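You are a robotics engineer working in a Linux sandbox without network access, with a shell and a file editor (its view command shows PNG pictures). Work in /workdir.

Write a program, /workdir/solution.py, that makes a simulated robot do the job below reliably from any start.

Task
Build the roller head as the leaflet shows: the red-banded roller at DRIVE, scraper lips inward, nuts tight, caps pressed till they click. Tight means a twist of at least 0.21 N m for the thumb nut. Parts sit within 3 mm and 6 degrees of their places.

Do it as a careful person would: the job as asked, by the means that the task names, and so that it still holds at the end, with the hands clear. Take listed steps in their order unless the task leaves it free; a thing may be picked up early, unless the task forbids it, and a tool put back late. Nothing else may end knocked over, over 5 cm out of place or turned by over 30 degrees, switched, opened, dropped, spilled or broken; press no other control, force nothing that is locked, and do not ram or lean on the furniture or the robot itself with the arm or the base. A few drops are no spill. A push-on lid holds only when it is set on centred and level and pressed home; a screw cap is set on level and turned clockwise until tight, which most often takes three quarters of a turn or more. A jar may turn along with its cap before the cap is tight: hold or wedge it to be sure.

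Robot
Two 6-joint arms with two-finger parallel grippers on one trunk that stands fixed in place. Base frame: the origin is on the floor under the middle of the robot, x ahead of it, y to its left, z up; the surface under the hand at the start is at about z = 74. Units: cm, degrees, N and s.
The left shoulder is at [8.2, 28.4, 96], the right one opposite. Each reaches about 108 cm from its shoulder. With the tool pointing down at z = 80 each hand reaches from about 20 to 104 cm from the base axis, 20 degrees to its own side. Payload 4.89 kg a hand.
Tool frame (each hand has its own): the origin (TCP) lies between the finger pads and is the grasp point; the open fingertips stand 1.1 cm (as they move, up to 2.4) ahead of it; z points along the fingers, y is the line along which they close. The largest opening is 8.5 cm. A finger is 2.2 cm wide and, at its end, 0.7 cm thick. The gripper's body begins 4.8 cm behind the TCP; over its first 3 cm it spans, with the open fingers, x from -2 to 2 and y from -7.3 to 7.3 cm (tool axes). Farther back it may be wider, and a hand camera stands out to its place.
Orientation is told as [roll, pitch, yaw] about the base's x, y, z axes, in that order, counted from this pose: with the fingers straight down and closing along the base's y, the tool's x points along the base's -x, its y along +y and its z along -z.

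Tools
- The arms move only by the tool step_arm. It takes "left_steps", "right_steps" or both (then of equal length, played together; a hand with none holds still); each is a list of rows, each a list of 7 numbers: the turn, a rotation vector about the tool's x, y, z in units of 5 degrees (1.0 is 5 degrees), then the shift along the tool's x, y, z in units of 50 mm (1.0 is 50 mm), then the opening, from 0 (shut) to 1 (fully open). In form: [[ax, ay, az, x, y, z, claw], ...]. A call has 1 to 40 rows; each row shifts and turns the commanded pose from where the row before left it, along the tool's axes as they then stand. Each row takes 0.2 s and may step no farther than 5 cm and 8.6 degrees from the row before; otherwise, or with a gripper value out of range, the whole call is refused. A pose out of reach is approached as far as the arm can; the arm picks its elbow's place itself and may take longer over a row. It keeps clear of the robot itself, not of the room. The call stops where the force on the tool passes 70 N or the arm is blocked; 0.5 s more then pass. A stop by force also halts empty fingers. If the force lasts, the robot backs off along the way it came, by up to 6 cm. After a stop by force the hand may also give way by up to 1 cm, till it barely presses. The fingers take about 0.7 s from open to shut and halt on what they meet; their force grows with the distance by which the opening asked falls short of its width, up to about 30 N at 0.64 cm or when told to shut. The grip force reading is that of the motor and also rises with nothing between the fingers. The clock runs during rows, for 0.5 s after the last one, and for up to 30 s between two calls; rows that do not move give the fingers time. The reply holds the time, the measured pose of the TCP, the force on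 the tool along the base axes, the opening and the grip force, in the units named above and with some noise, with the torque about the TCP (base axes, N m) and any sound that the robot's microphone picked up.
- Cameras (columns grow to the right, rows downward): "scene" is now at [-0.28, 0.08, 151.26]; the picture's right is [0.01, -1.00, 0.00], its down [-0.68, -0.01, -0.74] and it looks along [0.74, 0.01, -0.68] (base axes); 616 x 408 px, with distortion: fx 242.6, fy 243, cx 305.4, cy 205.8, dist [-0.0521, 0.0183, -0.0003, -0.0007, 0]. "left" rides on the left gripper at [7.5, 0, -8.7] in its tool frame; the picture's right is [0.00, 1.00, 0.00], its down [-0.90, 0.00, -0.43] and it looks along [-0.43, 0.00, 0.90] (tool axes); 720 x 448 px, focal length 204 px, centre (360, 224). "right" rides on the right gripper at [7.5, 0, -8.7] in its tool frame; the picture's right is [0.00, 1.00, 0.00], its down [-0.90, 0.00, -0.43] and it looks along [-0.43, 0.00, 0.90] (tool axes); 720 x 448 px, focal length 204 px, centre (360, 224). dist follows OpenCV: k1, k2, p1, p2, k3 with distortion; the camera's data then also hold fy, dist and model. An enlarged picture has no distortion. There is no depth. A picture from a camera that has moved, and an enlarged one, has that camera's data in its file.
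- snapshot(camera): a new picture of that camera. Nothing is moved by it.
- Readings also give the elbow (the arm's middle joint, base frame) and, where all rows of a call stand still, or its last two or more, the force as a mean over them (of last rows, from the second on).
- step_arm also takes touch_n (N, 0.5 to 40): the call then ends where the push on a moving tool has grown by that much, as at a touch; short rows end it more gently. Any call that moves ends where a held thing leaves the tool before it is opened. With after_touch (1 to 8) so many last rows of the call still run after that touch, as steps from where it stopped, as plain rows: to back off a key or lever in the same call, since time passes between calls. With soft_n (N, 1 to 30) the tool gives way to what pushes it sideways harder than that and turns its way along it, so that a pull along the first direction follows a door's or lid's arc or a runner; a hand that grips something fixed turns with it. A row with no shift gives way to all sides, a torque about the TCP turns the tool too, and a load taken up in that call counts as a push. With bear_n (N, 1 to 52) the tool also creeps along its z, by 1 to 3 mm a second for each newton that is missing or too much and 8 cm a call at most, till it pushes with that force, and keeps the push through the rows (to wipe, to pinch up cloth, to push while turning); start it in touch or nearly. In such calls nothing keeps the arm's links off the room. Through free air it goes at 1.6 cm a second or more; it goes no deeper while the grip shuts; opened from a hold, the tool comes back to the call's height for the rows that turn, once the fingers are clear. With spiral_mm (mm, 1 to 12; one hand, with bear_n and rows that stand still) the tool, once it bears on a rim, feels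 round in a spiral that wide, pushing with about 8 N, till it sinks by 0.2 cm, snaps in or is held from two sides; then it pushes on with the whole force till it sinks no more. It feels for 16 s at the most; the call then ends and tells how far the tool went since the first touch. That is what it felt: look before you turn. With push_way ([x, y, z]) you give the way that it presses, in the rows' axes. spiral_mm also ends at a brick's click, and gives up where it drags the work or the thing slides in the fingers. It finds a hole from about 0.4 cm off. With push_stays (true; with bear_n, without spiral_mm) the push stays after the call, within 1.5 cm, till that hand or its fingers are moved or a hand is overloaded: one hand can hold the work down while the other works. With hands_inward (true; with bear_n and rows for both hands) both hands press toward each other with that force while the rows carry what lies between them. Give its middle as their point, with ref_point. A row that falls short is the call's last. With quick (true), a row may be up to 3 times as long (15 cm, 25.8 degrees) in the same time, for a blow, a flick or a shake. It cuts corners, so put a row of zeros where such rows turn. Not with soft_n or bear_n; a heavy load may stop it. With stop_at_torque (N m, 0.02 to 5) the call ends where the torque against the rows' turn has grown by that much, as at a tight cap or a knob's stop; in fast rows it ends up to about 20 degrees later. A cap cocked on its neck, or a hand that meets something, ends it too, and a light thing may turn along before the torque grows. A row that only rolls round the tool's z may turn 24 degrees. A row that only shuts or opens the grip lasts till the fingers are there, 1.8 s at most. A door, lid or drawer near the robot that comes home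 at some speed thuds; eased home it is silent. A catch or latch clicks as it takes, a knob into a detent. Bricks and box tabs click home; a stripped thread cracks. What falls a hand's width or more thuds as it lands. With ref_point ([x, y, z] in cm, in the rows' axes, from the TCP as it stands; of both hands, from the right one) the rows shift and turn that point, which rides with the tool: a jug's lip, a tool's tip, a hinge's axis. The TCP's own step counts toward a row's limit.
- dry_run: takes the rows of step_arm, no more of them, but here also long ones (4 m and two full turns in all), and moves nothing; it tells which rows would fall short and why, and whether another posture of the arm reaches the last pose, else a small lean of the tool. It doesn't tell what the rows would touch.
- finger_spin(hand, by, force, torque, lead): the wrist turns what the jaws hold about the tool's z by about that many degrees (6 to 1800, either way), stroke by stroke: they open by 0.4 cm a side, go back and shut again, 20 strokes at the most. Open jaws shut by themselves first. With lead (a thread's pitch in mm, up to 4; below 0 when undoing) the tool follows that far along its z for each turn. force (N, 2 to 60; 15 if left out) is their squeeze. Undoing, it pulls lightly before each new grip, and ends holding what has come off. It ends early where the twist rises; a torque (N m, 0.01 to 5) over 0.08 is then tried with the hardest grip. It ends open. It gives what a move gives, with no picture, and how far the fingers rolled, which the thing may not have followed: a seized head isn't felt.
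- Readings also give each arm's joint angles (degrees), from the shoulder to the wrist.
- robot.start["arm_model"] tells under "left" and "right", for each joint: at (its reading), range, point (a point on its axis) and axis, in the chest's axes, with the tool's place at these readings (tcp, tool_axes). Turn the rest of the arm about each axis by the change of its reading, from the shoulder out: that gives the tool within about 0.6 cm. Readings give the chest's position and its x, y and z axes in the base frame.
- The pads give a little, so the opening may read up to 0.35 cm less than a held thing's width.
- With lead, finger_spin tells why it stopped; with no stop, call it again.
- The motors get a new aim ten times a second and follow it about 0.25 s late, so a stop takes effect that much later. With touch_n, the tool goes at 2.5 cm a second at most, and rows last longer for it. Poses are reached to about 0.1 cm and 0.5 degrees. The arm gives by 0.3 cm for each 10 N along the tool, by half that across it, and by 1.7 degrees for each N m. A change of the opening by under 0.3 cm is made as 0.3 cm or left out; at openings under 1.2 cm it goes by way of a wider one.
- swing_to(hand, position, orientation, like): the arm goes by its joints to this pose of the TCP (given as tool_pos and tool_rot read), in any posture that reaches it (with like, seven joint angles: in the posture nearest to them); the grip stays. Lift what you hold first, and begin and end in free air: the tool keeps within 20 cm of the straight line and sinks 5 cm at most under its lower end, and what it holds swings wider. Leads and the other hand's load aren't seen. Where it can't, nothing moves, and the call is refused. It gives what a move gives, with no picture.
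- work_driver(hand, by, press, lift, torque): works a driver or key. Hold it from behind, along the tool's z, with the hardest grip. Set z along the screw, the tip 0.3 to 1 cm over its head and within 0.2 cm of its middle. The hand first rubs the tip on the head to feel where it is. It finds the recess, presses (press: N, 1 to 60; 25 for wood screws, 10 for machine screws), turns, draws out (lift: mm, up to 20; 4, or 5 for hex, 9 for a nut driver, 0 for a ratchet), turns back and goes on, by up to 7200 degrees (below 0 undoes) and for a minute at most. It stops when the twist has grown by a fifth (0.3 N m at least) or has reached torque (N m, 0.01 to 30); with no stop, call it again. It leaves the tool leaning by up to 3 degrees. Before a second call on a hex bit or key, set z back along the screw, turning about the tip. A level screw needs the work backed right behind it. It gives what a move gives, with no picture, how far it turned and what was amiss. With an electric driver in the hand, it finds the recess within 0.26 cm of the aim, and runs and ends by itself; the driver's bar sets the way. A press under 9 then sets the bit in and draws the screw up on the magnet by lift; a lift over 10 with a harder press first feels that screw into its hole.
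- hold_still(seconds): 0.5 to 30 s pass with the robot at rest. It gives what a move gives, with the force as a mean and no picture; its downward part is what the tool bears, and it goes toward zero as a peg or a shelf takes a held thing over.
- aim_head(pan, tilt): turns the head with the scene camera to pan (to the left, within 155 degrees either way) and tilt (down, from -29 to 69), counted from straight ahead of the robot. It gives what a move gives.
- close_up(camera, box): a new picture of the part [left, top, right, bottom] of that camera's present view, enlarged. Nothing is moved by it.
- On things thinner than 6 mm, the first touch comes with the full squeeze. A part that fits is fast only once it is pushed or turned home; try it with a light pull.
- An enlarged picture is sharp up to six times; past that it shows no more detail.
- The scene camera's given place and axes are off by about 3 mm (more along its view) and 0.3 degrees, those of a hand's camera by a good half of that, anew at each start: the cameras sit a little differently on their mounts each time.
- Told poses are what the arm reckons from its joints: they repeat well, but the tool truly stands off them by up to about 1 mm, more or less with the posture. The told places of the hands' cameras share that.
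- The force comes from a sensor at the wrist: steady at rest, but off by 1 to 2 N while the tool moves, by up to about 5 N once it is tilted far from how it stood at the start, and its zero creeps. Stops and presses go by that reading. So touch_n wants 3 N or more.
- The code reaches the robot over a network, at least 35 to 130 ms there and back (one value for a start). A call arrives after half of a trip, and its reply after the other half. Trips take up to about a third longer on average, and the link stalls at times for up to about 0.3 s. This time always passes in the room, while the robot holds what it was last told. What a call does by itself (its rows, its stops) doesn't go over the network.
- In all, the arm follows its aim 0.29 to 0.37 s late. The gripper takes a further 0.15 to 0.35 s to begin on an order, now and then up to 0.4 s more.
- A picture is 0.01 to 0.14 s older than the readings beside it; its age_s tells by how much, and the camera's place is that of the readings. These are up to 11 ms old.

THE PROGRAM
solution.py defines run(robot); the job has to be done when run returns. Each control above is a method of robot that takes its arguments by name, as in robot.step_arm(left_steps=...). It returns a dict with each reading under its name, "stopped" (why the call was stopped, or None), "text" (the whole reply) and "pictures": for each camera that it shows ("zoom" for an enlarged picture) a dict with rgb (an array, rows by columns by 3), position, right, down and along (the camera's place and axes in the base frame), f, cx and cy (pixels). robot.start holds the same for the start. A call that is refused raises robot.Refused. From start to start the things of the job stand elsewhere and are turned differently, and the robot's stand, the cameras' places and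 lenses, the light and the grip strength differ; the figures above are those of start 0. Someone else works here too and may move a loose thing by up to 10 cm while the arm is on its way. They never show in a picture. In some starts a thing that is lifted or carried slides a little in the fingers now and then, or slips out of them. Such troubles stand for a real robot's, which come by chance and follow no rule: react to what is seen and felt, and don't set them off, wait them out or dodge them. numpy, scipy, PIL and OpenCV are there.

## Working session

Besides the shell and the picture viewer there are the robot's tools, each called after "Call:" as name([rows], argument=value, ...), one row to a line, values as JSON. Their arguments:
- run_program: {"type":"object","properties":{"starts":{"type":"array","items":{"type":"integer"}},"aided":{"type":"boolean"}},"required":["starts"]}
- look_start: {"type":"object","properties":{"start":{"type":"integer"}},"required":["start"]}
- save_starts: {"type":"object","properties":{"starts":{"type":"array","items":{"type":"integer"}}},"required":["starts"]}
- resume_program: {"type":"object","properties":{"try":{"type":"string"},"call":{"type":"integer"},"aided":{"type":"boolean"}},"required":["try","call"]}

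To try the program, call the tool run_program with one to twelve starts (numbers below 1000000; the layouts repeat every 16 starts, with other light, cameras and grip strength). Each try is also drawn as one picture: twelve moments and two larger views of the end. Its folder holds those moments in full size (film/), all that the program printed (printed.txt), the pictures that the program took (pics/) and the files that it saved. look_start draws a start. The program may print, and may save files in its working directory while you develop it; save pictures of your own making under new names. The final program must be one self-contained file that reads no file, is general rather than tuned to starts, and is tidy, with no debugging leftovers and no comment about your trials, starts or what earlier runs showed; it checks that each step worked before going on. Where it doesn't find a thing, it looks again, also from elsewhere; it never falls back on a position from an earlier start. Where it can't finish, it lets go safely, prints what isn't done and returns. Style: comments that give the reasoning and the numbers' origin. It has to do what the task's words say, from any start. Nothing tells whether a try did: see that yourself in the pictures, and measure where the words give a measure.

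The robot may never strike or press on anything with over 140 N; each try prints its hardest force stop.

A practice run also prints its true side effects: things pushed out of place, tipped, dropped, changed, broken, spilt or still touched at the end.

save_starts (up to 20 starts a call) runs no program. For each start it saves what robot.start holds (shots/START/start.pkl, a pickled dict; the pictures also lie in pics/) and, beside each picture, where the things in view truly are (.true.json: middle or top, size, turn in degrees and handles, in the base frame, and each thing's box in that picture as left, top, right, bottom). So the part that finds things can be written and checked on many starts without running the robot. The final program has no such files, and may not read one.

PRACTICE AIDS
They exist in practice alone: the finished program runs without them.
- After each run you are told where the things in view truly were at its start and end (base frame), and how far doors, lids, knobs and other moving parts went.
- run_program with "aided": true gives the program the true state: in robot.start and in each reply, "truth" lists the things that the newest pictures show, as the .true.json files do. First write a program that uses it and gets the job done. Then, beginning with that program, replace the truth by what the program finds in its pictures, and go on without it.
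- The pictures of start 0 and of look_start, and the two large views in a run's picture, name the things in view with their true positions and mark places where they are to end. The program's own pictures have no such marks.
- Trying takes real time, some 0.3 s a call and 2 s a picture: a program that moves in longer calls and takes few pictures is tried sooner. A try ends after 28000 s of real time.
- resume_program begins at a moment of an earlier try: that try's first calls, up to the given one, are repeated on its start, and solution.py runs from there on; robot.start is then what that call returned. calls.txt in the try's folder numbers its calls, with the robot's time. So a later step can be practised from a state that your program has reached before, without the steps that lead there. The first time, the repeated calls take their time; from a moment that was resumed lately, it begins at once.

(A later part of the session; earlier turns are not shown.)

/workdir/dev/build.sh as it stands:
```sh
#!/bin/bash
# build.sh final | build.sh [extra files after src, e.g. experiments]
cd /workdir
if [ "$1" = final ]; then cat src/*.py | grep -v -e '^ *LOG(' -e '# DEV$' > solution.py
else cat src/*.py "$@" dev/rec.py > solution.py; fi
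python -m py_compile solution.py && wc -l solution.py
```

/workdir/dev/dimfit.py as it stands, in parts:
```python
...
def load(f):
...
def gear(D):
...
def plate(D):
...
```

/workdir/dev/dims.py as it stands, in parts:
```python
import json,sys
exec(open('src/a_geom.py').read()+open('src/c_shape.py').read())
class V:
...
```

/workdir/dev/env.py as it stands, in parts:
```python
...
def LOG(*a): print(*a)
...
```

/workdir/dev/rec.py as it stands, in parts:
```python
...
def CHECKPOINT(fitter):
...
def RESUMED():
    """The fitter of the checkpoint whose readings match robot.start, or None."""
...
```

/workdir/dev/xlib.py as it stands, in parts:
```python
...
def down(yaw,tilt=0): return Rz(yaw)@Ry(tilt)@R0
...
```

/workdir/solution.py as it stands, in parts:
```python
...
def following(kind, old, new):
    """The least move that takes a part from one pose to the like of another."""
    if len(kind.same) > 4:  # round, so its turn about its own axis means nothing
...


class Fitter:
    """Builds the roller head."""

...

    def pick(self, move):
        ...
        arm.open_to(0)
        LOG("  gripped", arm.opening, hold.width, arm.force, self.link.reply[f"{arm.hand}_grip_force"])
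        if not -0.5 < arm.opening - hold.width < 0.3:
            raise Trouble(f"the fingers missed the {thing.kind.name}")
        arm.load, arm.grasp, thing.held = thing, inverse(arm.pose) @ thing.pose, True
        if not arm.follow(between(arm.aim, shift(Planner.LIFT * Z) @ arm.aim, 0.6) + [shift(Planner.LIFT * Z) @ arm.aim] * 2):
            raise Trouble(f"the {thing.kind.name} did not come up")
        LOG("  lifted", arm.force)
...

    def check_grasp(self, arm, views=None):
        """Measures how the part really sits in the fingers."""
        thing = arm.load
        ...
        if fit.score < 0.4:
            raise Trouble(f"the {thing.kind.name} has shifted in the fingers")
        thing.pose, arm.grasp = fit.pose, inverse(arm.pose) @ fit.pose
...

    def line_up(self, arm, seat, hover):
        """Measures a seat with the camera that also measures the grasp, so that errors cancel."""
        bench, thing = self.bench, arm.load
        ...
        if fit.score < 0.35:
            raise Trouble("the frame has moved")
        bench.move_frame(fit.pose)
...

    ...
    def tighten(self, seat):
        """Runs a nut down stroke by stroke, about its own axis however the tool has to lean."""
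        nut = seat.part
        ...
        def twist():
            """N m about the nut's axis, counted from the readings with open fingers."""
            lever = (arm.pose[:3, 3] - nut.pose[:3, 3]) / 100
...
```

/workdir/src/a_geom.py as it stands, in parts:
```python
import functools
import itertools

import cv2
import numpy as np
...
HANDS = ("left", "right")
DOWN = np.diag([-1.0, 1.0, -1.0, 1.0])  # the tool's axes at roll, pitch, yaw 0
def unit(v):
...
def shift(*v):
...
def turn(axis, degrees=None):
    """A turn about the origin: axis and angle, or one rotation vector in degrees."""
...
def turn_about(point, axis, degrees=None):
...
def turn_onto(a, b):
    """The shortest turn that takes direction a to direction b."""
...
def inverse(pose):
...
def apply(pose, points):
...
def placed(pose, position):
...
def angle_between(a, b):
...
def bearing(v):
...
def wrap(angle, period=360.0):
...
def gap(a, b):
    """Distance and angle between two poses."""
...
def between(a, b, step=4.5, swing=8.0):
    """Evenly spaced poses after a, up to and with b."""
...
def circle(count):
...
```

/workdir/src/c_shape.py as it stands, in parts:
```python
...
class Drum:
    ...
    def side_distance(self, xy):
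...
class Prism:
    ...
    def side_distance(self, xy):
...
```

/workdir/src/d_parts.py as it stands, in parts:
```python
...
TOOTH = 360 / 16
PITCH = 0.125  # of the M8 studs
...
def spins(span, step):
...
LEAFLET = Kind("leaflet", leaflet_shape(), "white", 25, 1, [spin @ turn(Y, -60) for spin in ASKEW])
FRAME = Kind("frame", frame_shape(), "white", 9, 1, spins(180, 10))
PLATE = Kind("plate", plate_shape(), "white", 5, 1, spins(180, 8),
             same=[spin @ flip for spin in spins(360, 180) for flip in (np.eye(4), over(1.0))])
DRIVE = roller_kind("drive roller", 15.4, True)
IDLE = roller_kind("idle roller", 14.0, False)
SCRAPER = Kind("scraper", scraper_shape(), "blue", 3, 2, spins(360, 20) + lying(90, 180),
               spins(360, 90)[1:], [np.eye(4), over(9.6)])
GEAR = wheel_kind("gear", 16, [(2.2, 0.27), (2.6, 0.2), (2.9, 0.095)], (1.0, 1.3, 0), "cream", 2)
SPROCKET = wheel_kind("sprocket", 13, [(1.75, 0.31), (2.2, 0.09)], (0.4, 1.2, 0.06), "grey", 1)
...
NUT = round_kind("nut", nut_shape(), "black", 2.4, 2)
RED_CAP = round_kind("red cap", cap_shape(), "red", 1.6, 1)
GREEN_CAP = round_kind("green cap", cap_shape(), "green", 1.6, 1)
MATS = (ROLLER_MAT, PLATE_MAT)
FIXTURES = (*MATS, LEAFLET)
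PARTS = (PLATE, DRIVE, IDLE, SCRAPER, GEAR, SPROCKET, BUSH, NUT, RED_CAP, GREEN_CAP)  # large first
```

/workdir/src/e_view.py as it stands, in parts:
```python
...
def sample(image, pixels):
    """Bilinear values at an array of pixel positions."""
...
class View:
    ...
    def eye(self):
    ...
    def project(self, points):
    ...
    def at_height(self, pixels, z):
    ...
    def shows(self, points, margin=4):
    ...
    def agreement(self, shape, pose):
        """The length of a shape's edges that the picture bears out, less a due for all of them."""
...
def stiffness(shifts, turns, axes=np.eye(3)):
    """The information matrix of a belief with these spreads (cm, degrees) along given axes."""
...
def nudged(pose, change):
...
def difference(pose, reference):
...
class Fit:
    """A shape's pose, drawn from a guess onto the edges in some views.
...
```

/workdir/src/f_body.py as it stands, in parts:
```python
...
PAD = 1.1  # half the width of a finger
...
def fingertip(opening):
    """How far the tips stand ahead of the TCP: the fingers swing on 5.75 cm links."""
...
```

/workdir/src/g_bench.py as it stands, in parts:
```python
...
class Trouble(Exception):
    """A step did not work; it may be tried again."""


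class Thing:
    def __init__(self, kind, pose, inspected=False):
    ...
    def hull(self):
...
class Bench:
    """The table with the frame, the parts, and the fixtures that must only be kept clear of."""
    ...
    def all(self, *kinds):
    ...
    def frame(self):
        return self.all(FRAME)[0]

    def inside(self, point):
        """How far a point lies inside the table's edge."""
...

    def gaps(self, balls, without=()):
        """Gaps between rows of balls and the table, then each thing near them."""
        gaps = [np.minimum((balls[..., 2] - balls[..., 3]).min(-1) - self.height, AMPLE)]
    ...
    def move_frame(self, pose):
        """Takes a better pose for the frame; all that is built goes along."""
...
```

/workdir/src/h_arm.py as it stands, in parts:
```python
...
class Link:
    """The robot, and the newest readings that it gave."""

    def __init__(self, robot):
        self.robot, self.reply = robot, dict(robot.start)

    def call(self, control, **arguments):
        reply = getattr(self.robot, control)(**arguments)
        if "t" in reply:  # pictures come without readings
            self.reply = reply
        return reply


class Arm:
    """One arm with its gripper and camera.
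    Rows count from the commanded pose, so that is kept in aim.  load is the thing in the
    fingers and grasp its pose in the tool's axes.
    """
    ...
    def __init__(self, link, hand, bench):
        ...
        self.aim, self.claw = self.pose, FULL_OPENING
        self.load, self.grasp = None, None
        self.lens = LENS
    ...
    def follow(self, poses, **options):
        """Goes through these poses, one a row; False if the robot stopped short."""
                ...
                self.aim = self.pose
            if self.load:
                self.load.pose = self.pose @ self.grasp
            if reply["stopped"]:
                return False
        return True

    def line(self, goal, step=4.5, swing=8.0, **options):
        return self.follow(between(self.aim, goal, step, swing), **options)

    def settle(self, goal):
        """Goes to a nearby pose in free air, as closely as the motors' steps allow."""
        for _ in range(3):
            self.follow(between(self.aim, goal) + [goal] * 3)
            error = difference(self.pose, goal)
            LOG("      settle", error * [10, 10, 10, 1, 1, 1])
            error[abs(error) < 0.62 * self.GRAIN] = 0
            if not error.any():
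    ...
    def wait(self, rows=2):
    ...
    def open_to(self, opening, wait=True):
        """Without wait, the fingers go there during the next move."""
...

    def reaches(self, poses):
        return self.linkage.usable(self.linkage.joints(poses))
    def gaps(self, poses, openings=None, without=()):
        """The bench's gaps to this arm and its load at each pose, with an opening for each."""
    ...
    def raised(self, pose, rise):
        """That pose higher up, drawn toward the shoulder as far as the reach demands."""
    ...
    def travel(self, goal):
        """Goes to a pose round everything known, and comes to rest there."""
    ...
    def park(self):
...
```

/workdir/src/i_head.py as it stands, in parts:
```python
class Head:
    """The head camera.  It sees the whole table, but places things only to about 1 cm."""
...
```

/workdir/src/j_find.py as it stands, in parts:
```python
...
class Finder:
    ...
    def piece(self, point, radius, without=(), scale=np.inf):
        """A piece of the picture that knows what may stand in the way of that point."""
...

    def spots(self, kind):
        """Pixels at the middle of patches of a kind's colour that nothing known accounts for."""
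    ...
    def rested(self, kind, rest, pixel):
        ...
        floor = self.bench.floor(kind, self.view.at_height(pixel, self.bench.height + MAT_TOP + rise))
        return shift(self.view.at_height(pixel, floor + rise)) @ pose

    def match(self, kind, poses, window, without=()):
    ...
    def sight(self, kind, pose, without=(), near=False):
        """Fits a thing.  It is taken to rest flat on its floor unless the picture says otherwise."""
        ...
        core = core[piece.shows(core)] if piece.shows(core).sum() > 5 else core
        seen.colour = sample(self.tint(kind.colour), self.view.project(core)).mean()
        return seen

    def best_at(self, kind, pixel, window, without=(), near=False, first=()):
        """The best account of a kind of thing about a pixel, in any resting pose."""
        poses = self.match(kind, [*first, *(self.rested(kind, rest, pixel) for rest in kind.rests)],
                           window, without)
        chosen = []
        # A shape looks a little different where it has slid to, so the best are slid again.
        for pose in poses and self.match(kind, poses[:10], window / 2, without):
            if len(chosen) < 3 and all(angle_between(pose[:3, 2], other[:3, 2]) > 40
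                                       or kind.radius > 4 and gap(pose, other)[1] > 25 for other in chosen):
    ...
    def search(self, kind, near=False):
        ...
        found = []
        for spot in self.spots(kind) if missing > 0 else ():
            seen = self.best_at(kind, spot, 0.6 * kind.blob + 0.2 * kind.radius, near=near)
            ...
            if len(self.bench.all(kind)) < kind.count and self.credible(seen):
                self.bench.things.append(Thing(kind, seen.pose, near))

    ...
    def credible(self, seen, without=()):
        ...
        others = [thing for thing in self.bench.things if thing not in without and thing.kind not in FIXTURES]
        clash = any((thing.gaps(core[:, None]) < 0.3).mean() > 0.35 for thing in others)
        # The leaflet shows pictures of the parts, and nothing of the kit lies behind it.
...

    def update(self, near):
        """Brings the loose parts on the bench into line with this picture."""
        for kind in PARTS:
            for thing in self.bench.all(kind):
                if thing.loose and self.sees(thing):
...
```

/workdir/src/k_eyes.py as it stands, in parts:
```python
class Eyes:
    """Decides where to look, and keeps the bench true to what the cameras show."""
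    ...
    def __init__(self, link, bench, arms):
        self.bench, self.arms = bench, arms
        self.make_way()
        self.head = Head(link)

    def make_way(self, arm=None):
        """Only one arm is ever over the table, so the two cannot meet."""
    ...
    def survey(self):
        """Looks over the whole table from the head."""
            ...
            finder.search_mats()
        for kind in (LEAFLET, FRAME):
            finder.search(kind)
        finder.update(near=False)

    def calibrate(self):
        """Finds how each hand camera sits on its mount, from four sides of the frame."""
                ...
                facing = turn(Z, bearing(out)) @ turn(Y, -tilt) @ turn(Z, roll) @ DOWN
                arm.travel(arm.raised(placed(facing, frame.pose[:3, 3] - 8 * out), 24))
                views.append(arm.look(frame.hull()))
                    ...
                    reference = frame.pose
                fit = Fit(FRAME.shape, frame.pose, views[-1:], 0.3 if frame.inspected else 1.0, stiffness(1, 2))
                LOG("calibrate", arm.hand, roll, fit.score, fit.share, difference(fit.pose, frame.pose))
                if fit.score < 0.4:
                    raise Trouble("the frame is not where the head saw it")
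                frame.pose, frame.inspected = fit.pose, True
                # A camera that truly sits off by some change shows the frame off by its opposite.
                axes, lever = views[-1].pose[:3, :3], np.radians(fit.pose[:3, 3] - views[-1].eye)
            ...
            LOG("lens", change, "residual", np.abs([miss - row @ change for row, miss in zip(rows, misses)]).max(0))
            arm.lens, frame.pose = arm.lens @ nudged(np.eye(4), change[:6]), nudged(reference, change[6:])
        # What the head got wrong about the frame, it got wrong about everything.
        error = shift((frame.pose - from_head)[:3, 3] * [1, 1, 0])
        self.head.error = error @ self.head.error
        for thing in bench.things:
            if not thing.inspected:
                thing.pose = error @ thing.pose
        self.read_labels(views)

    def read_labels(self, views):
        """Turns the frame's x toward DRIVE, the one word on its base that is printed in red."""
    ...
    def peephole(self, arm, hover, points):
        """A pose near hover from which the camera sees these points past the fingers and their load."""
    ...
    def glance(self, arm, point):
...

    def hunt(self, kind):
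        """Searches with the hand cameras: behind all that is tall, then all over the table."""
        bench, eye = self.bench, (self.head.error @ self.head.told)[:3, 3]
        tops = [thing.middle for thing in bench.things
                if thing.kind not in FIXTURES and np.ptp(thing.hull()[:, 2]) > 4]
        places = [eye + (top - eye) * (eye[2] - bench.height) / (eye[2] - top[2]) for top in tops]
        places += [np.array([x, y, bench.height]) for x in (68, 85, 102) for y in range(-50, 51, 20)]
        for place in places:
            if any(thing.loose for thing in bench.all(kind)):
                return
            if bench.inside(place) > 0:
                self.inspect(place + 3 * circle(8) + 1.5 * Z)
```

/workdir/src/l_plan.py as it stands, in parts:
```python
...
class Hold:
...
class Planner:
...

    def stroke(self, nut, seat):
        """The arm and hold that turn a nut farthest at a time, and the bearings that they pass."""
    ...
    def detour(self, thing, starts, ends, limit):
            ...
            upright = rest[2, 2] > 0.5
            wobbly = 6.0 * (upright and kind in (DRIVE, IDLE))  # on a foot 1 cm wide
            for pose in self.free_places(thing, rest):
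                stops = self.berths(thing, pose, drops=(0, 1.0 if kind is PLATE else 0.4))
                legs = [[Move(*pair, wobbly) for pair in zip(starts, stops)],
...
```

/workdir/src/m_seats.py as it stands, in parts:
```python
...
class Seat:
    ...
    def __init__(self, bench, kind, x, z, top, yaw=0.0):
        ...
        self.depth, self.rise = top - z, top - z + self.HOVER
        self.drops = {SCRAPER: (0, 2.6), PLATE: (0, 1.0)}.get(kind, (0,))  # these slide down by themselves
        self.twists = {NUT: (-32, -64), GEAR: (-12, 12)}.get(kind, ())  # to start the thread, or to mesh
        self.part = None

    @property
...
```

View /workdir/dev/a.png

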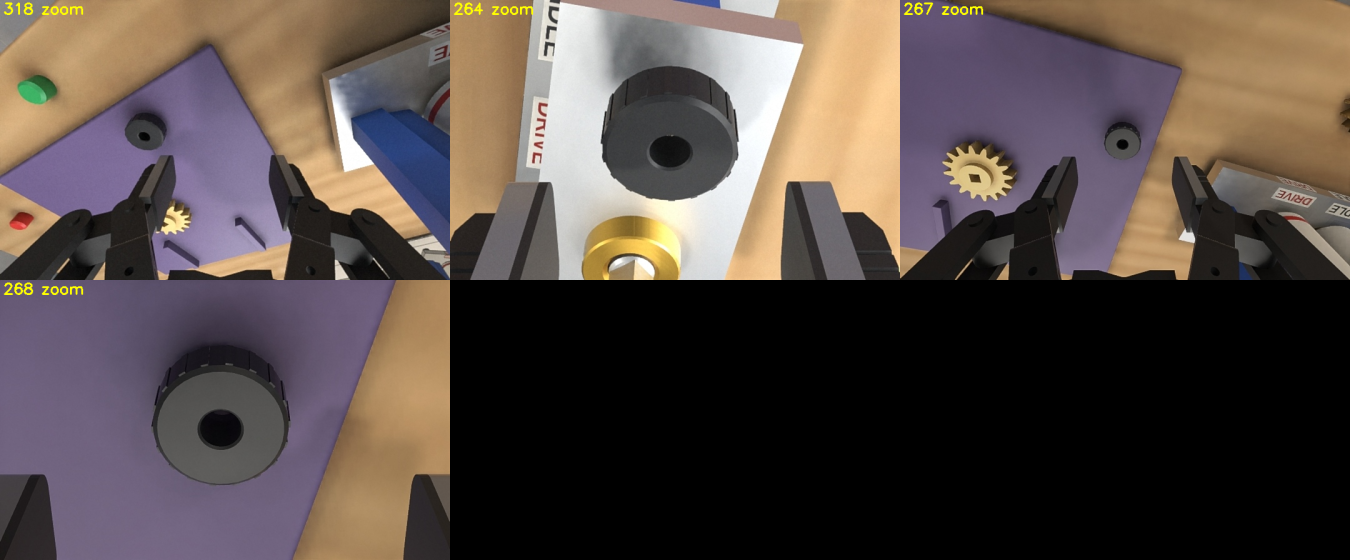

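```bash
cd /workdir && cat > src/n_work.py <<'E'
# ---------------------------------------------------------------------------
# Handling the parts
# ---------------------------------------------------------------------------

def following(kind, old, new):
    """The least move that takes a part from one pose to the like of another."""
    if len(kind.same) > 4:  # round, so its turn about its own axis means nothing
        axes = turn_onto(old[:3, 2], new[:3, 2])
        return shift(apply(new, kind.middle)) @ axes @ shift(-apply(old, kind.middle))
    return min(new @ kind.same, key=lambda pose: gap(pose, old)[1]) @ inverse(old)


class Fitter:
    """Builds the roller head."""

    GIVE = 0.015  # cm that the arm yields sideways to each newton

    def __init__(self, robot):
        self.link, self.bench = Link(robot), Bench()
        self.arms = [Arm(self.link, hand, self.bench) for hand in HANDS]
        self.eyes = Eyes(self.link, self.bench, self.arms)
        self.planner = Planner(self.bench, self.arms)
        self.steps = leaflet(self.bench)

    # ----- taking a part -----

    def pick(self, move):
        arm, thing, hold, planned = move.arm, move.thing, move.hold, move.thing.pose
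        back = shift(0, 0, -hold.standoff)
        self.eyes.make_way(arm)
        arm.open_to(hold.opening + 2, wait=False)
        arm.travel(move.pick @ back)
        # Anything may have been moved meanwhile, the part or what lies round it.
        self.eyes.glance(arm, thing.middle)
        if thing not in self.bench.things:
            raise Trouble(f"the {thing.kind.name} is no longer where it was")
        fit = self.eyes.measure(thing, [arm.look(thing.hull(), 0.5)], 0.15, stiffness([0.2, 0.2, 0.05], 1))
        thing.pose = fit.pose
        tool = following(thing.kind, planned, thing.pose) @ move.pick
        distance, angle = gap(tool, move.pick)
        if distance > 1 or angle > 6 or arm.gaps(between(tool @ back, tool, 1), hold.opening, [thing]).min() < -0.08:
            LOG("  replan", distance, angle)
            return False
        arm.open_to(hold.opening, wait=False)
        arm.settle(tool @ back)
        arm.line(tool, 0.5, touch_n=6)
        arm.wait(2)
        LOG("  at", difference(arm.pose, tool) * [10, 10, 10, 1, 1, 1])
        if gap(arm.pose, tool)[0] < 0.3:
            arm.open_to(0)
        LOG("  gripped", arm.opening, hold.width, arm.force, self.link.reply[f"{arm.hand}_grip_force"])
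        if not -0.5 < arm.opening - hold.width < 0.3:
            thing.inspected = False
            arm.withdraw(hold)
            raise Trouble(f"the fingers missed the {thing.kind.name}")
        arm.take(thing)
        lifted = shift(Planner.LIFT * Z) @ arm.aim
        if not arm.follow(between(arm.aim, lifted, 0.5) + [lifted] * 3, touch_n=15):
            raise Trouble(f"the {thing.kind.name} did not come up")
        self.check_grasp(arm)
        return True

    def check_grasp(self, arm):
        """Measures how the part really sits in the fingers."""
        thing = arm.load
        fit = self.eyes.measure(thing, [arm.look(thing.hull(), 0.5)], 0.3, stiffness(0.3, 3))
        if fit.score < 0.55:
            # Between flat pads it can only have slid along them or swung about the closing line.
            pads, view = arm.pose @ shift(0, 0, fingertip(arm.opening) - 0.8), arm.look(thing.hull(), 2)
            guesses = [pads @ shift(x, 0, z) @ turn(Y, swing) @ inverse(pads) @ thing.pose
                       for x, z, swing in itertools.product((0, -0.7, 0.7), (0, -0.7, 0.7), range(-45, 46, 15))]
            guesses = [Fit(thing.kind.shape, guess, [view], 0.35, stiffness(0.4, 8), 200).pose for guess in guesses]
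            guess = max([fit.pose] + guesses, key=lambda pose: view.agreement(thing.kind.shape, pose))
            fit = Fit(thing.kind.shape, guess, [view], 0.1, stiffness(0.2, 3))
            LOG("    regrasp", fit.score, difference(fit.pose, thing.pose))
        if fit.score < 0.4:
            raise Trouble(f"the {thing.kind.name} has shifted in the fingers")
        thing.pose, arm.grasp = fit.pose, inverse(arm.pose) @ fit.pose

    # ----- putting it down -----

    def put_down(self, arm, places):
        """Sets the load down on the handiest of some (pose, cost) pairs."""
        thing = arm.load
        goal, drop = self.planner.landing(arm, places)
        arm.travel(shift(Planner.LIFT * Z) @ goal @ inverse(arm.grasp))
        with contextlib.suppress(Trouble):  # if it cannot be seen, the touch still finds the floor
            self.check_grasp(arm)
        tool = shift(drop * Z) @ goal @ inverse(arm.grasp)
        arm.settle(shift((Planner.LIFT - drop) * Z) @ tool)
        arm.line(shift(-0.15 * (drop == 0) * Z) @ tool, 0.2, touch_n=4)
        arm.wait(2)
        LOG("  put down", drop, difference(arm.pose, tool) * [10, 10, 10, 1, 1, 1], arm.force)
        arm.withdraw(arm.hold)
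        thing.pose, thing.inspected = goal, False

    def line_up(self, arm, seat, hover):
        """Measures a seat with the camera that also measures the grasp, so that errors cancel."""
        bench = self.bench
        mouth = apply(seat.pose(), np.concatenate([0.7 * circle(8) + (seat.depth - down) * Z for down in (0, 1.5)]))
        arm.travel(self.eyes.peephole(arm, hover, mouth))
        self.check_grasp(arm)
        near, wide = arm.look(mouth, 1.5), arm.look(bench.frame.hull())
        fit = self.eyes.measure(bench.frame, [near, wide], 0.2, stiffness(0.08, 0.15))
        if fit.score < 0.4:
            bench.frame.inspected = False
            raise Trouble("the frame has moved")
        bench.move_frame(fit.pose)
        if seat.shaft:  # it may turn and lean, but stays in its lower bush
            seat.shaft.pose = self.eyes.measure(seat.shaft, [near], 0.1, stiffness(0.02, [0.3, 0.3, 5])).pose

    def fit(self, arm, seat):
        """Takes the load to its seat and lets go of it there."""
        thing, heard = arm.load, len(self.link.sounds)
        for _ in range(3):
            goal, drop = self.planner.landing(arm, [(seat.pose(), 0)], seat)
            above = shift(seat.rise * Z)
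            self.line_up(arm, seat, above @ goal @ inverse(arm.grasp))
            goal = following(thing.kind, goal, seat.pose()) @ goal
            arm.travel(above @ goal @ inverse(arm.grasp))
            for _ in range(3):  # till it no longer slides in the fingers
                before = arm.grasp
                self.check_grasp(arm)
                arm.settle(above @ goal @ inverse(arm.grasp))
                if gap(before, arm.grasp)[0] < 0.15:
                    break
            hover, hold = arm.aim, arm.hold
            with contextlib.suppress(Dropped):  # by now it may well have dropped into place
                if not self.insert(arm, seat, goal, drop):
                    arm.line(placed(arm.aim, [*arm.aim[:2, 3], hover[2, 3]]), 0.5)
                    self.check_grasp(arm)
                    continue
            landed = thing.pose
            arm.withdraw(hold)
            seat.part, thing.built = thing, True
            thing.pose = following(thing.kind, landed, seat.pose()) @ landed if seat.kind is not GEAR else placed(landed, goal[:3, 3])
            seat.clicked = "snap" in self.link.sounds[heard:]
            self.check_seat(arm, seat)
            return
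        raise Trouble(f"the {seat.name} would not go on")

    def insert(self, arm, seat, goal, drop):
        """Brings the load down from over its seat; False if it will not go."""
        if seat.kind is NUT:  # it meets the thread 0.9 cm short of the plate, and must catch it
            if not self.lower(arm, shift(0.95 * Z) @ goal):
                return False
            arm.follow([turn_about(goal[:3, 3], Z, -angle) @ arm.aim for angle in range(8, 65, 8)])
            return True
        mates = [gear for gear in self.bench.all(GEAR) if gear.built]
        if seat.kind is GEAR and mates:  # on its square but over the other gear, turn teeth to gaps
            if not self.lower(arm, shift(1.7 * Z) @ goal):
                return False
            line = bearing(mates[0].middle - goal[:3, 3])
            phase = 2 * line + TOOTH / 2 - bearing(mates[0].pose[:3, 0]) - bearing(goal[:3, 0])
            twist = turn_about(goal[:3, 3], Z, wrap(phase, TOOTH))
            LOG("  mesh", wrap(phase, TOOTH))
            arm.line(twist @ arm.aim, swing=3)
            arm.wait(3)
            seat.shaft.pose = twist @ seat.shaft.pose
        return self.lower(arm, shift(drop * Z) @ goal)

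    def lower(self, arm, goal):
        """Goes straight down till the load is at a pose's height; False if it stays on a rim."""
        level, free, searches = (goal @ inverse(arm.grasp))[2, 3], arm.force, 0
        for _ in range(12):
            # Aiming 0.3 cm too deep presses it home with about 7 N.
            arm.line(placed(arm.aim, [*arm.aim[:2, 3], level - 0.3]), 0.25, touch_n=7)
            arm.wait(3)
            felt, short = arm.force - free, arm.pose[2, 3] - level
            LOG("  lowered", difference(arm.pose @ arm.grasp, goal) * [10, 10, 10, 1, 1, 1], felt, arm.torque, bool(self.link.reply["stopped"]))
            if short < 0.22:
                return True
            if np.linalg.norm(felt[:2]) > 2.5:  # its guide pulls it aside: give way
                arm.line(shift(self.GIVE * felt * [1, 1, 0]) @ arm.aim)
                arm.wait(2)
            elif searches < 4:
                self.search(arm, searches)
                searches += 1
            else:
                break
        return False

    def search(self, arm, attempt):
        """Feels for the way in, with the load bearing lightly on something."""
        height = arm.pose[2, 3]
        LOG("  SEARCH", attempt)
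        if attempt == 0:  # a firmer push, for a part that only rubs
            arm.line(shift(-0.45 * Z) @ arm.aim, 0.15)
        elif arm.load.kind in (GEAR, SPROCKET) and attempt != 2:  # corners of a square, or teeth
            pressed = shift(-0.15 * Z) @ arm.aim
            for angle in (2, 4, -2, -4, -6, 6, 8, -8, 0):
                arm.follow([turn_about(arm.load.pose[:3, 3], Z, angle * attempt ** 0.5 * 0.5) @ pressed] * 3)
                if arm.pose[2, 3] < height - 0.12:
                    break
        else:
            arm.follow([arm.aim] * 2, bear_n=10, spiral_mm=2 + attempt, push_way=(-arm.pose[2, :3]).tolist())
            LOG("   ", self.link.reply["stopped"], [l for l in self.link.reply["text"].split("\n") if not l.startswith(('left', 'right', 't:', 'chest', 'head', 'stopped'))])

    def check_seat(self, arm, seat):
        """Looks whether a part is in its seat, and how far it has yet to go down."""
        thing, view = seat.part, arm.look(apply(seat.pose(), seat.kind.hull), 1.0)
        seated, fits = placed(thing.pose, seat.pose()[:3, 3]), []
        for height in np.arange(0.8 * (seat.kind is NUT), seat.depth + 0.5, 0.5):
            thing.pose = shift(height * Z) @ seated
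            fits.append(self.eyes.measure(thing, [view], 0.25, stiffness([0.1, 0.1, 0.25], 3)))
            if fits[-1].score > 0.6:
                break
        fit = max(fits, key=lambda fit: fit.score)
        off = fit.pose[:3, 3] - seated[:3, 3]
        if fit.score < 0.35 or np.linalg.norm(off[:2]) > 0.3 or angle_between(fit.pose[:3, 2], seated[:3, 2]) > 6:
            thing.built, thing.inspected, seat.part = False, False, None
            raise Trouble(f"the {seat.name} is not in its place")
        thing.pose = fit.pose if seat.kind in (GEAR, NUT) or off[2] > 0.25 else seated
        seat.done = off[2] < 0.25 and seat.kind is not NUT and (seat.clicked or seat.kind not in CAPS)
        LOG("  seat", seat.name, off * 10, seat.done)

    # ----- making it fast -----

    def press(self, seat):
        """Presses a part home with the fingertips: shut on a cap, else astride its shaft or stud."""
        thing, heard = seat.part, len(self.link.sounds)
        opening = 0.0 if seat.kind in (*CAPS, PLATE) else 1.4
        top = apply(seat.pose(), Z * {DRIVE: 10.6, IDLE: 10.6}.get(seat.kind, seat.kind.hull[:, 2].max()))
        rise = max(thing.pose[2, 3] - seat.pose()[2, 3], seat.depth) + 1.5
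        arm, tool = self.planner.pressing(thing, top, opening, rise)
        self.eyes.make_way(arm)
        arm.open_to(opening)
        arm.travel(shift(rise * Z) @ tool)
        arm.settle(shift(rise * Z) @ tool)
        for force in (15, 32) if seat.kind in CAPS else (15,):  # push fits take 30 N at the most
            arm.line(shift(-1.6 * Z) @ tool, 0.15, touch_n=force)
            LOG("  pressed", difference(arm.pose, tool)[:3] * 10, arm.force, self.link.sounds[heard:])
            seat.clicked = "snap" in self.link.sounds[heard:]
            if seat.clicked:
                break
        arm.line(shift(rise * Z) @ tool, 1.0)
        arm.open_to(5)
        self.check_seat(arm, seat)
        if not seat.done:
            raise Trouble(f"the {seat.name} did not go home")

    def tighten(self, seat):
        """Runs a nut down stroke by stroke, about its own axis however the tool has to lean."""
        nut = seat.part
        arm, hold, bearings = self.planner.stroke(nut, seat)
        LOG("STROKES", arm.hand, angle_between(hold.pose[:3, 2], -Z), hold.cost, bearings[[0, -1]])

        def tool(angle):
            return shift(nut.pose[:3, 3]) @ turn(Z, angle) @ hold.pose

        def measure(spread):
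            fit = self.eyes.measure(nut, [arm.look(nut.hull(), 0.5)], 0.2, stiffness(spread, 0.5))
            nut.pose = placed(nut.pose, fit.pose[:3, 3])
            return fit.score > 0.3

        def twist():
            """N m about the nut's axis, counted from the readings with open fingers."""
            lever = (arm.pose[:3, 3] - nut.pose[:3, 3]) / 100
            return (arm.torque - torque + np.cross(lever, arm.force - force))[2]

        self.eyes.make_way(arm)
        arm.open_to(hold.opening, wait=False)
        arm.travel(tool(bearings[0]) @ shift(0, 0, -hold.standoff))
        if not measure(0.1):
            self.check_seat(arm, seat)
        arm.settle(tool(bearings[0]) @ shift(0, 0, -hold.standoff))
        arm.line(tool(bearings[0]), 0.5, touch_n=6)
        snug, twists = False, [0, 0]
        for _ in range(int(3600 / np.ptp(bearings)) + 6):  # it takes about six turns
            arm.wait(2)
            force, torque = arm.force, arm.torque
            arm.open_to(0)
            if abs(arm.opening - hold.width) > 0.4:
                break
            if snug:
                # A torque stop comes late and then turns back, so the last degrees go step by step.
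                for reached in np.arange(bearings[0], bearings[-1], -2)[1:14]:
                    arm.follow([tool(reached)] * 3)
                    twists.append(twist())
                    if twists[-1] > self.TWIST:
                        break
                LOG("  twists", np.array(twists[-13:]))
                snug = max(twists[-13:]) > 0.1
            else:
                snug = not arm.follow([shift(PITCH * (angle - bearings[0]) / 360 * Z) @ tool(angle)
                                       for angle in bearings], stop_at_torque=0.12)
                reached = min(bearings, key=lambda angle: gap(tool(angle), arm.aim)[1])
                arm.wait(3)
            held = arm.force
            arm.open_to(hold.opening)
            if twists[-1] > self.TWIST or len(twists) > 50:
                break
            arm.wait(2)
            LOG("  stroke", snug, bearings[0] - reached, "force", held - arm.force, "high", round(nut.pose[2, 3] - seat.pose()[2, 3], 2))
            # The sideways pull tells how far the axis was missed; half of that is made good.
            nut.pose = shift(self.GIVE / 2 * (held - arm.force) * [1, 1, 0] + PITCH * (reached - bearings[0]) / 360 * Z) @ nut.pose
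            arm.follow([tool(angle) for angle in bearings[::-1] if angle > reached] + [tool(bearings[0])] * 3)
            if not measure([0.002, 0.002, 0.1]):
                break
            arm.line(tool(bearings[0]))
        arm.withdraw(hold)
        LOG("  tight", sorted(twists)[-3:], nut.pose[2, 3] - seat.pose()[2, 3])
        seat.done = sorted(twists)[-2] > 0.25 and nut.pose[2, 3] - seat.pose()[2, 3] < 0.3
        if not seat.done:
            raise Trouble(f"the {seat.name} is not tight")

    TWIST = 0.34  # N m: well over the 0.21 asked for, and about what the pads can give

    # ----- the whole job -----

    def advance(self, seats, attempt):
        """Does the next thing that these seats of one step call for."""
        started = [seat for seat in seats if seat.part]
        if started:
            (self.tighten if started[0].kind is NUT else self.press)(started[0])
            return
        kind = seats[0].kind
        things = self.eyes.find(kind)
        move = self.planner.next_move(things, [seat for seat in seats if seat.kind is kind])
        if not move.thing.inspected:
            self.eyes.inspect(apply(move.thing.pose, kind.core), [move.thing], attempt)
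            return
        LOG("MOVE", kind.name, move.arm.hand, move.seat and move.seat.name, round(move.cost, 1), "lean", round(angle_between(move.pick[:3, 2], -Z)))
        if self.pick(move):
            if move.seat:
                self.fit(move.arm, move.seat)
            else:
                self.put_down(move.arm, [(move.end.pose, 0)])

    def recover(self):
        """Frees the hands and takes them out of the way."""
        for arm in self.arms:
            with contextlib.suppress(Dropped):
                arm.escape()
                if arm.load:
                    self.put_down(arm, self.planner.refuges(arm))
            arm.park()

    def work(self, seats):
        """Keeps at one step till it is done; False if it will not be."""
        failed = False
        for attempt in range(14 * len(seats)):
            try:
                if failed:
                    self.recover()
                if failed or not self.bench.all(FRAME):
                    self.eyes.survey()
                if not self.bench.frame.inspected:
                    self.eyes.calibrate()
                failed = False
                self.arms[0].wait(1); CHECKPOINT(self)  # DEV
                self.advance([seat for seat in seats if not seat.done], attempt)
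            except Trouble as trouble:
                LOG("TROUBLE", trouble)
                print(f"Trying again: {trouble}.")
                failed = True
            if all(seat.done for seat in seats):
                return True
        return False

    def build(self):
        for seats in self.steps:  # each rests on the one before, so a failed step ends the job
            if not all(seat.done for seat in seats) and not self.work(seats):
                break
        for _ in range(3):
            with contextlib.suppress(Trouble):
                self.recover()
                break
        undone = [seat.name for seats in self.steps for seat in seats if not seat.done]
        print(f"Not done: {', '.join(undone)}." if undone else "The roller head is built.")


def run(robot):
    if fitter := RESUMED(): return fitter.build()  # DEV
    Fitter(robot).build()
E
python - <<'E'
p='src/a_geom.py'; s=open(p).read(); s=s.replace("import functools","import contextlib\nimport functools"); open(p,'w').write(s)
p='src/d_parts.py'; s=open(p).read(); s=s.replace("MATS = (ROLLER","CAPS = (RED_CAP, GREEN_CAP)\nMATS = (ROLLER"); open(p,'w').write(s)
p='src/g_bench.py'; s=open(p).read()
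s=s.replace('''class Thing:''','''class Dropped(Trouble):
    """A part has slipped out of the fingers."""


class Thing:''',1)
s=s.replace('''        return self.all(FRAME)[0]
''','''        if not self.all(FRAME):
            raise Trouble("the frame is not to be seen")
        return self.all(FRAME)[0]
''')
open(p,'w').write(s)
p='src/h_arm.py'; s=open(p).read()
s=s.replace('''    """The robot, and the newest readings that it gave."""''','''    """The robot, the newest readings that it gave, and all that it has heard."""''')
s=s.replace('''        self.robot, self.reply = robot, dict(robot.start)
''','''        self.robot, self.reply, self.sounds = robot, dict(robot.start), []
''')
s=s.replace('''        reply = getattr(self.robot, control)(**arguments)
''','''        try:
            reply = getattr(self.robot, control)(**arguments)
        except self.robot.Refused as refusal:
            raise Trouble(f"the robot refused a call ({refusal})") from refusal
        self.sounds += re.findall(r"[a-z]+", str(reply.get("heard", "")))
        if "heard" in reply: LOG("  HEARD", reply["heard"])  # DEV
''')
s=s.replace('''    fingers and grasp its pose in the tool's axes.''','''    fingers, grasp its pose in the tool's axes, and origin where it was taken from.''')
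s=s.replace("self.load, self.grasp = None, None","self.load = self.grasp = self.origin = None")
s=s.replace('''            if self.load:
                self.load.pose = self.pose @ self.grasp
            if reply["stopped"]:
                return False
        return True
''','''            if self.load:
                self.load.pose = self.pose @ self.grasp
                self.check_load(reply["stopped"] or "")
            if reply["stopped"]:
                if "as much as was asked" not in reply["stopped"]: LOG("  STOP", reply["stopped"])  # DEV
                return False
        return True

    def check_load(self, stop):
        if "left the tool" in stop:
            self.wait(4)  # the fingers close if it is really gone
        elif self.opening < 0.25:
            thing, self.load = self.load, None
            thing.held = thing.inspected = False
            raise Dropped(f"the {thing.kind.name} slipped out of the fingers")
''')
s=s.replace('''    def reaches(self''','''    def take(self, thing):
        self.load, self.grasp, self.origin = thing, inverse(self.pose) @ thing.pose, thing.pose
        thing.held = True

    @property
    def hold(self):
        return Hold(self.load.kind, inverse(self.grasp), self.opening)

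    def withdraw(self, hold):
        """Lets go, and draws the fingers back the way they point."""
        if self.load:
            self.load.held, self.load = False, None
        self.open_to(hold.opening)
        back = self.aim @ shift(0, 0, -hold.standoff)
        self.follow(between(self.aim, back, 1.0) + [back] * 3)

    def escape(self):
        """Goes gently upward, away from whatever went wrong below."""
        higher = None if self.parked else self.raised(self.aim, 8)
        if higher is not None:
            self.line(higher, 0.5, touch_n=20)

    def reaches(self''')
open(p,'w').write(s)
p='src/a_geom.py'; s=open(p).read(); s=s.replace("import itertools\n","import itertools\nimport re\n"); open(p,'w').write(s)
p='src/m_seats.py'; s=open(p).read()
s=s.replace("{SCRAPER: (0, 2.6), PLATE: (0, 1.0)}","{SCRAPER: (0, 2.6), PLATE: (0, 1.0), RED_CAP: (0, 0.6), GREEN_CAP: (0, 0.6)}")
s=s.replace("        self.part = None\n","        self.part, self.clicked, self.done = None, False, False\n")
open(p,'w').write(s)
p='src/l_plan.py'; s=open(p).read()
s=s.replace('''    def stroke(self''','''    def landing(self, arm, places, seat=None):
        """Among (pose, cost) pairs, the best pose for the load as it is held, and its drop onto it."""
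        thing, best = arm.load, (np.inf, None, None)
        terms = (seat.rise, seat.drops, seat.twists) if seat else (self.LIFT, self.drops(thing.kind), ())
        for pose, extra in places:
            berth = Berth(arm, thing, [arm.hold], pose, *terms, grace=0.15)
            cost, column = berth.best(0, best[0] - extra)
            if cost + extra < best[0]:
                drop = berth.drops[column]
                best = cost + extra, shift(-drop * Z) @ berth.tools[0, column] @ arm.grasp, drop
        if best[1] is None:
            raise Trouble(f"the {thing.kind.name} sits badly in the fingers")
        return best[1:]

    @staticmethod
    def drops(kind):
        """From how high a part may be let go onto level ground."""
        return 0, 1.0 if kind is PLATE else 0.4

    def refuges(self, arm):
        """Where a load can be got rid of: whence it came, upright or lying elsewhere, or just as it hangs."""
        thing = arm.load
        rests = [(spin @ rest, cost) for spin in spins(360, 45)
                 for rest, cost in ((np.eye(4), 2 + self.wobble(thing.kind)), (turn(Y, 90) @ turn(Z, 90), 6))]
        rests.append((placed(thing.pose, 0), 30))
        return [(arm.origin, 0)] + [(pose, cost) for rest, cost in rests for pose in self.free_places(thing, rest)]

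    @staticmethod
    def wobble(kind):
        """The cost of standing a part up; a roller would balance on a foot 1 cm wide."""
        return 6.0 * (kind in (DRIVE, IDLE))

    def pressing(self, thing, point, opening, rise):
        """An arm and a tool pose that put the lowest edge of the fingertips on a point."""
        best = (np.inf, None)
        for arm, lean, aside in itertools.product(self.arms, range(0, 41, 5), (0, 30, -30, 60, -60, 90, -90)):
            facing = turn(Z, bearing(point - arm.linkage.base) + aside) @ turn(Y, -lean) @ DOWN
            tool = shift(point) @ facing @ shift(-PAD * (lean > 0), 0, -fingertip(opening))
            way = np.array([shift(height * Z) @ tool for height in (0, rise)])
            if arm.reaches(way).all():
                cost = lean / 10 + abs(aside) / 90 + 1.5 * arm.parked + crowding(arm.gaps(way, opening, [thing]).min(1))
                best = min(best, (cost, (arm, tool)), key=lambda pair: pair[0])
        if best[1] is None:
            raise Trouble(f"no way to press on the {thing.kind.name}")
        return best[1]

    def stroke(self''')
s=s.replace("wobbly = 6.0 * (upright and kind in (DRIVE, IDLE))  # on a foot 1 cm wide","wobbly = upright * self.wobble(kind)")
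s=s.replace("drops=(0, 1.0 if kind is PLATE else 0.4))","drops=self.drops(kind))")
open(p,'w').write(s)
p='src/k_eyes.py'; s=open(p).read()
s=s.replace('''        self.bench, self.arms = bench, arms
        self.make_way()
        self.head = Head(link)
''','''        self.bench, self.arms, self.head = bench, arms, Head(link)
''')
s+='''
    def find(self, kind):
        """The loose parts of a kind, looked for from the head and then from near if none is known."""
        for look in (None, self.survey, functools.partial(self.hunt, kind)):
            if look:
                look()
            things = [thing for thing in self.bench.all(kind) if thing.loose]
            if things:
                return things
        raise Trouble(f"no {kind.name} is to be seen")


'''
open(p,'w').write(s)
E
cat > /tmp/x.py <<'E'
import numpy as np
E
python - <<'E'
import os; os.chdir('/workdir')
exec(open('dev/env.py').read())
f=turn(Y,-20)@DOWN
print([ (x,apply(f,[x,0,2.4])) for x in (-1.1,1.1)])
E
```

```text
[(-1.1, array([ 1.85,  0.  , -1.88])), (1.1, array([-0.21,  0.  , -2.63]))]
```

```bash
cd /workdir && python - <<'E'
p='src/g_bench.py'; s=open(p).read()
s=s.replace('''    """A step did not work; it may be tried again."""
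''','''    """Something did not work; it may be tried again."""

    weight = 1  # how much of a step's patience it uses up
''')
s=s.replace('''class Thing:''','''class Missing(Trouble):
    """A thing was looked for everywhere in vain."""

    weight = 7


class Thing:''',1)
s=s.replace('''    def gaps(self, balls, without=()):
        """Gaps between''','''    def ledges(self):
        """The built things on which a dropped part may come to lie, the upper first."""
        return [plate for plate in self.all(PLATE) if plate.built] + self.all(FRAME)

    def gaps(self, balls, without=()):
        """Gaps between''')
open(p,'w').write(s)
p='src/h_arm.py'; s=open(p).read()
s=s.replace('''            thing.held = thing.inspected = False
''','''            thing.held = thing.inspected = False
            thing.pose = shift((self.bench.floor(thing.kind, thing.middle) - thing.hull()[:, 2].min()) * Z) @ thing.pose
''')
open(p,'w').write(s)
p='src/j_find.py'; s=open(p).read()
s=s.replace('''        for thing in bench.things:
            if thing.kind not in MATS:
                paint''','''        grounds = bench.all(*MATS) + (bench.ledges() if near and kind.colour not in ("white", "grey") else [])
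        for thing in bench.things:
            if thing not in grounds:
                paint''')
s=s.replace("def spots(self, kind):","def spots(self, kind, near=False):").replace("for spot in self.spots(kind) if","for spot in self.spots(kind, near) if")
s=s.replace('''        return shift(self.view.at_height(pixel, floor + rise)) @ pose
''','''        for ledge in self.bench.ledges()[::-1] if kind in PARTS else ():
            solid = ledge.kind.shape.solids[0]
            top = apply(ledge.pose, [[0, 0, solid.low], [0, 0, solid.high]])[:, 2].max()
            point = self.view.at_height(pixel, top + rise)
            if top + rise < self.view.eye[2] and solid.side_distance(apply(inverse(ledge.pose), point)[:2]) < 0:
                floor = top
        return shift(self.view.at_height(pixel, floor + rise)) @ pose
''')
s=s.replace('''        seen.colour = sample(self.tint(kind.colour), self.view.project(core)).mean()
        return seen
''','''        seen.colour = sample(self.tint(kind.colour), self.view.project(core)).mean()
        if kind in (DRIVE, IDLE):
            bands = apply(seen.pose, np.concatenate([2.5 * circle(36) + z * Z for z in (2.3, 9.9)]))
            facing = (np.tile(circle(36), (2, 1)) @ seen.pose[:3, :3].T * unit(piece.eye - bands)).sum(1)
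            bands = bands[(facing > 0.3) & piece.shows(bands)]
            if len(bands) > 5:
                red = sample(self.tint("red"), self.view.project(bands)).mean()
                LOG("     red", kind.name, round(red, 2), round(seen.score, 2))
                seen.colour *= (red > 0.15) == (kind is DRIVE)
        return seen
''')
s=s.replace("(thing.gaps(core[:, None]) < 0.3).mean() > 0.35","(thing.gaps(core[:, None]) < 0.3 * (thing not in self.bench.ledges())).mean() > 0.35")
s=s.replace('''    def update(self, near):''','''    def review_frame(self):
        """Follows the frame, and all that is built on it, if it has been pushed elsewhere."""
        bench, frame = self.bench, self.bench.frame
        seen = self.sight(FRAME, frame.pose, [frame])
        LOG("    frame", seen, seen.middle - frame.middle)
        if not frame.inspected or seen.score < 0.42 or gap(seen.pose, frame.pose)[0] > 1.5:
            whole = [frame] + [thing for thing in bench.things if thing.built]
            seen = self.best_at(FRAME, self.view.project(frame.middle), 12, whole, first=[frame.pose])
            if seen and seen.score > 0.3:
                bench.move_frame(min(seen.pose @ spins(360, 180), key=lambda pose: gap(pose, frame.pose)[1]))
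                frame.inspected = False

    def update(self, near):''')
s=s.replace("        for kind in PARTS:\n            self.search(kind, near)","        for kind in (FRAME, *PARTS):\n            self.search(kind, near)")
s=s.replace("Thing(kind, seen.pose, near))","Thing(kind, seen.pose, near and kind in PARTS))")
open(p,'w').write(s)
p='src/k_eyes.py'; s=open(p).read()
s=s.replace('''        for kind in (LEAFLET, FRAME):
            finder.search(kind)
''','''        if bench.all(FRAME):
            finder.review_frame()
        for kind in (LEAFLET, FRAME):
            finder.search(kind)
''')
s=s.replace('''                fit = Fit(FRAME.shape, frame.pose, views[-1:], 0.3 if frame.inspected else 1.0, stiffness(1, 2))
                LOG("calibrate", arm.hand, roll, fit.score, fit.share, difference(fit.pose, frame.pose))
                if fit.score < 0.4:
                    raise Trouble("the frame is not where the head saw it")
                frame.pose, frame.inspected = fit.pose, True
''','''                fit = self.measure(frame, views[-1:], 0.3 if len(views) > 1 else 1.0, stiffness(1, 2))
                if fit.score < 0.4:
                    raise Trouble("the frame is not where the head saw it")
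                bench.move_frame(fit.pose)
''')
s=s.replace('''            arm.lens, frame.pose = arm.lens @ nudged(np.eye(4), change[:6]), nudged(reference, change[6:])
''','''            arm.lens = arm.lens @ nudged(np.eye(4), change[:6])
            bench.move_frame(nudged(reference, change[6:]))
        frame.inspected = True
''')
s=s.replace('''        self.read_labels(views)
''','''        if not any(thing.built for thing in bench.things):
            self.read_labels(views)
''')
s=s.replace("                arm.travel(arm.raised(placed(facing, frame.pose[:3, 3] - 8 * out), 24))","                arm.travel(arm.raised(placed(facing, frame.pose[:3, 3] - 8 * out), 24))")
a=s.index("    def hunt(self")
s=s[:a]+'''    def hunt(self, kind):
        """Searches with the hand cameras: behind all that is tall, round the frame, then everywhere."""
        bench, eye = self.bench, (self.head.error @ self.head.told)[:3, 3]
        tops = [thing.middle for thing in bench.things
                if thing.kind not in FIXTURES and not thing.built and np.ptp(thing.hull()[:, 2]) > 4]
        places = [eye + (top - eye) * (eye[2] - bench.height) / (eye[2] - top[2]) for top in tops]
        for frame in bench.all(FRAME):
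            places += list(apply(frame.pose, [(x, y, 0) for x in (-7, 7) for y in (-7, 7)]))
        places += [np.array([x, y, bench.height]) for x in (68, 85, 102) for y in range(-50, 51, 20)]
        for place in places:
            if self.at_hand(kind):
                return
            if bench.inside(place) > 0:
                self.inspect(place + 3 * circle(8) + 1.5 * Z)

    def at_hand(self, kind):
        return [thing for thing in self.bench.all(kind) if not thing.built]

    def find(self, kind):
        """The unused things of a kind; if none is known, they are looked for from far and near."""
        if not self.at_hand(kind):
            self.survey()
            self.hunt(kind)
        if not self.at_hand(kind):
            raise Missing(f"no {kind.name} is to be seen")
        return self.at_hand(kind)


'''
open(p,'w').write(s)
p='src/n_work.py'; s=open(p).read()
a=s.index("    def work(self"); b=s.index("    def build(self")
s=s[:a]+'''    def work(self, seats):
        """Keeps at one step till it is done; False if it will not be."""
        patience, failed = 16, False
        for attempt in range(40):
            try:
                if failed:
                    self.recover()
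                    self.eyes.survey()
                if not self.eyes.find(FRAME)[0].inspected:
                    self.eyes.calibrate()
                failed = False
                self.arms[0].wait(1); CHECKPOINT(self)  # DEV
                self.advance([seat for seat in seats if not seat.done], attempt)
            except Trouble as trouble:
                LOG("TROUBLE", trouble)
                print(f"Trouble: {trouble}.")
                patience, failed = patience - trouble.weight, True
            if patience <= 0 or all(seat.done for seat in seats):
                break
        return all(seat.done for seat in seats)

'''+s[b:]
s=s.replace('''[move.thing], attempt)
            return
''','''[move.thing], attempt)
            if not move.thing.inspected and move.thing in self.bench.things:
                self.bench.things.remove(move.thing)  # it did not show from near
            return
''')
open(p,'w').write(s)
E
grep -n "def raised" -A7 src/h_arm.py | head -12; dev/build.sh; export OPENBLAS_NUM_THREADS=1; python dev/tp.py 14 12 | cut -c1-420
```

```text
157:    def raised(self, pose, rise):
158-        """That pose higher up, drawn toward the shoulder as far as the reach demands."""
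159-        inward = unit((self.linkage.base - pose[:3, 3]) * [1, 1, 0])
160-        poses = np.array([shift(rise * Z + draw * inward) @ pose for draw in np.arange(0, 16, 0.5)])
161-        usable = self.reaches(poses)
162-        return poses[usable.argmax()] if usable.any() else None
163-
164-    def sweep(self, a, b):
2479 solution.py
14 14s busR0.9(0,0) busR2.9(20,20) driL0.4(10,10) idlL2.0(20,20) scrL0.4(0,0) scrL3.3(20,20) plaR0.9(10,10) busL1.1(0,0) >>busL8.4(50,40) busL8.8(40,50) nutR0.5(0,0) nutR1.9(20,20) geaR2.7(10,10) geaR0.9(0,0) sprR1.0(0,0) redR1.3(0,0) greL12.5(50,40)d
12 7s busL0.9(0,0) busL1.0(0,0) driL0.4(10,10) idlL1.2(20,20) scrL0.3(0,0) >>scrL6.2(40,50) scrL1.9(20,20) plaR1.7(20,20) busL1.1(0,0) busL2.1(10,10) nutL0.6(0,0) nutL1.7(13,20) geaR3.5(22,30) geaR3.0(10,10) sprR1.5(10,10) redR2.0(10,10) greL2.3(10,10)
```

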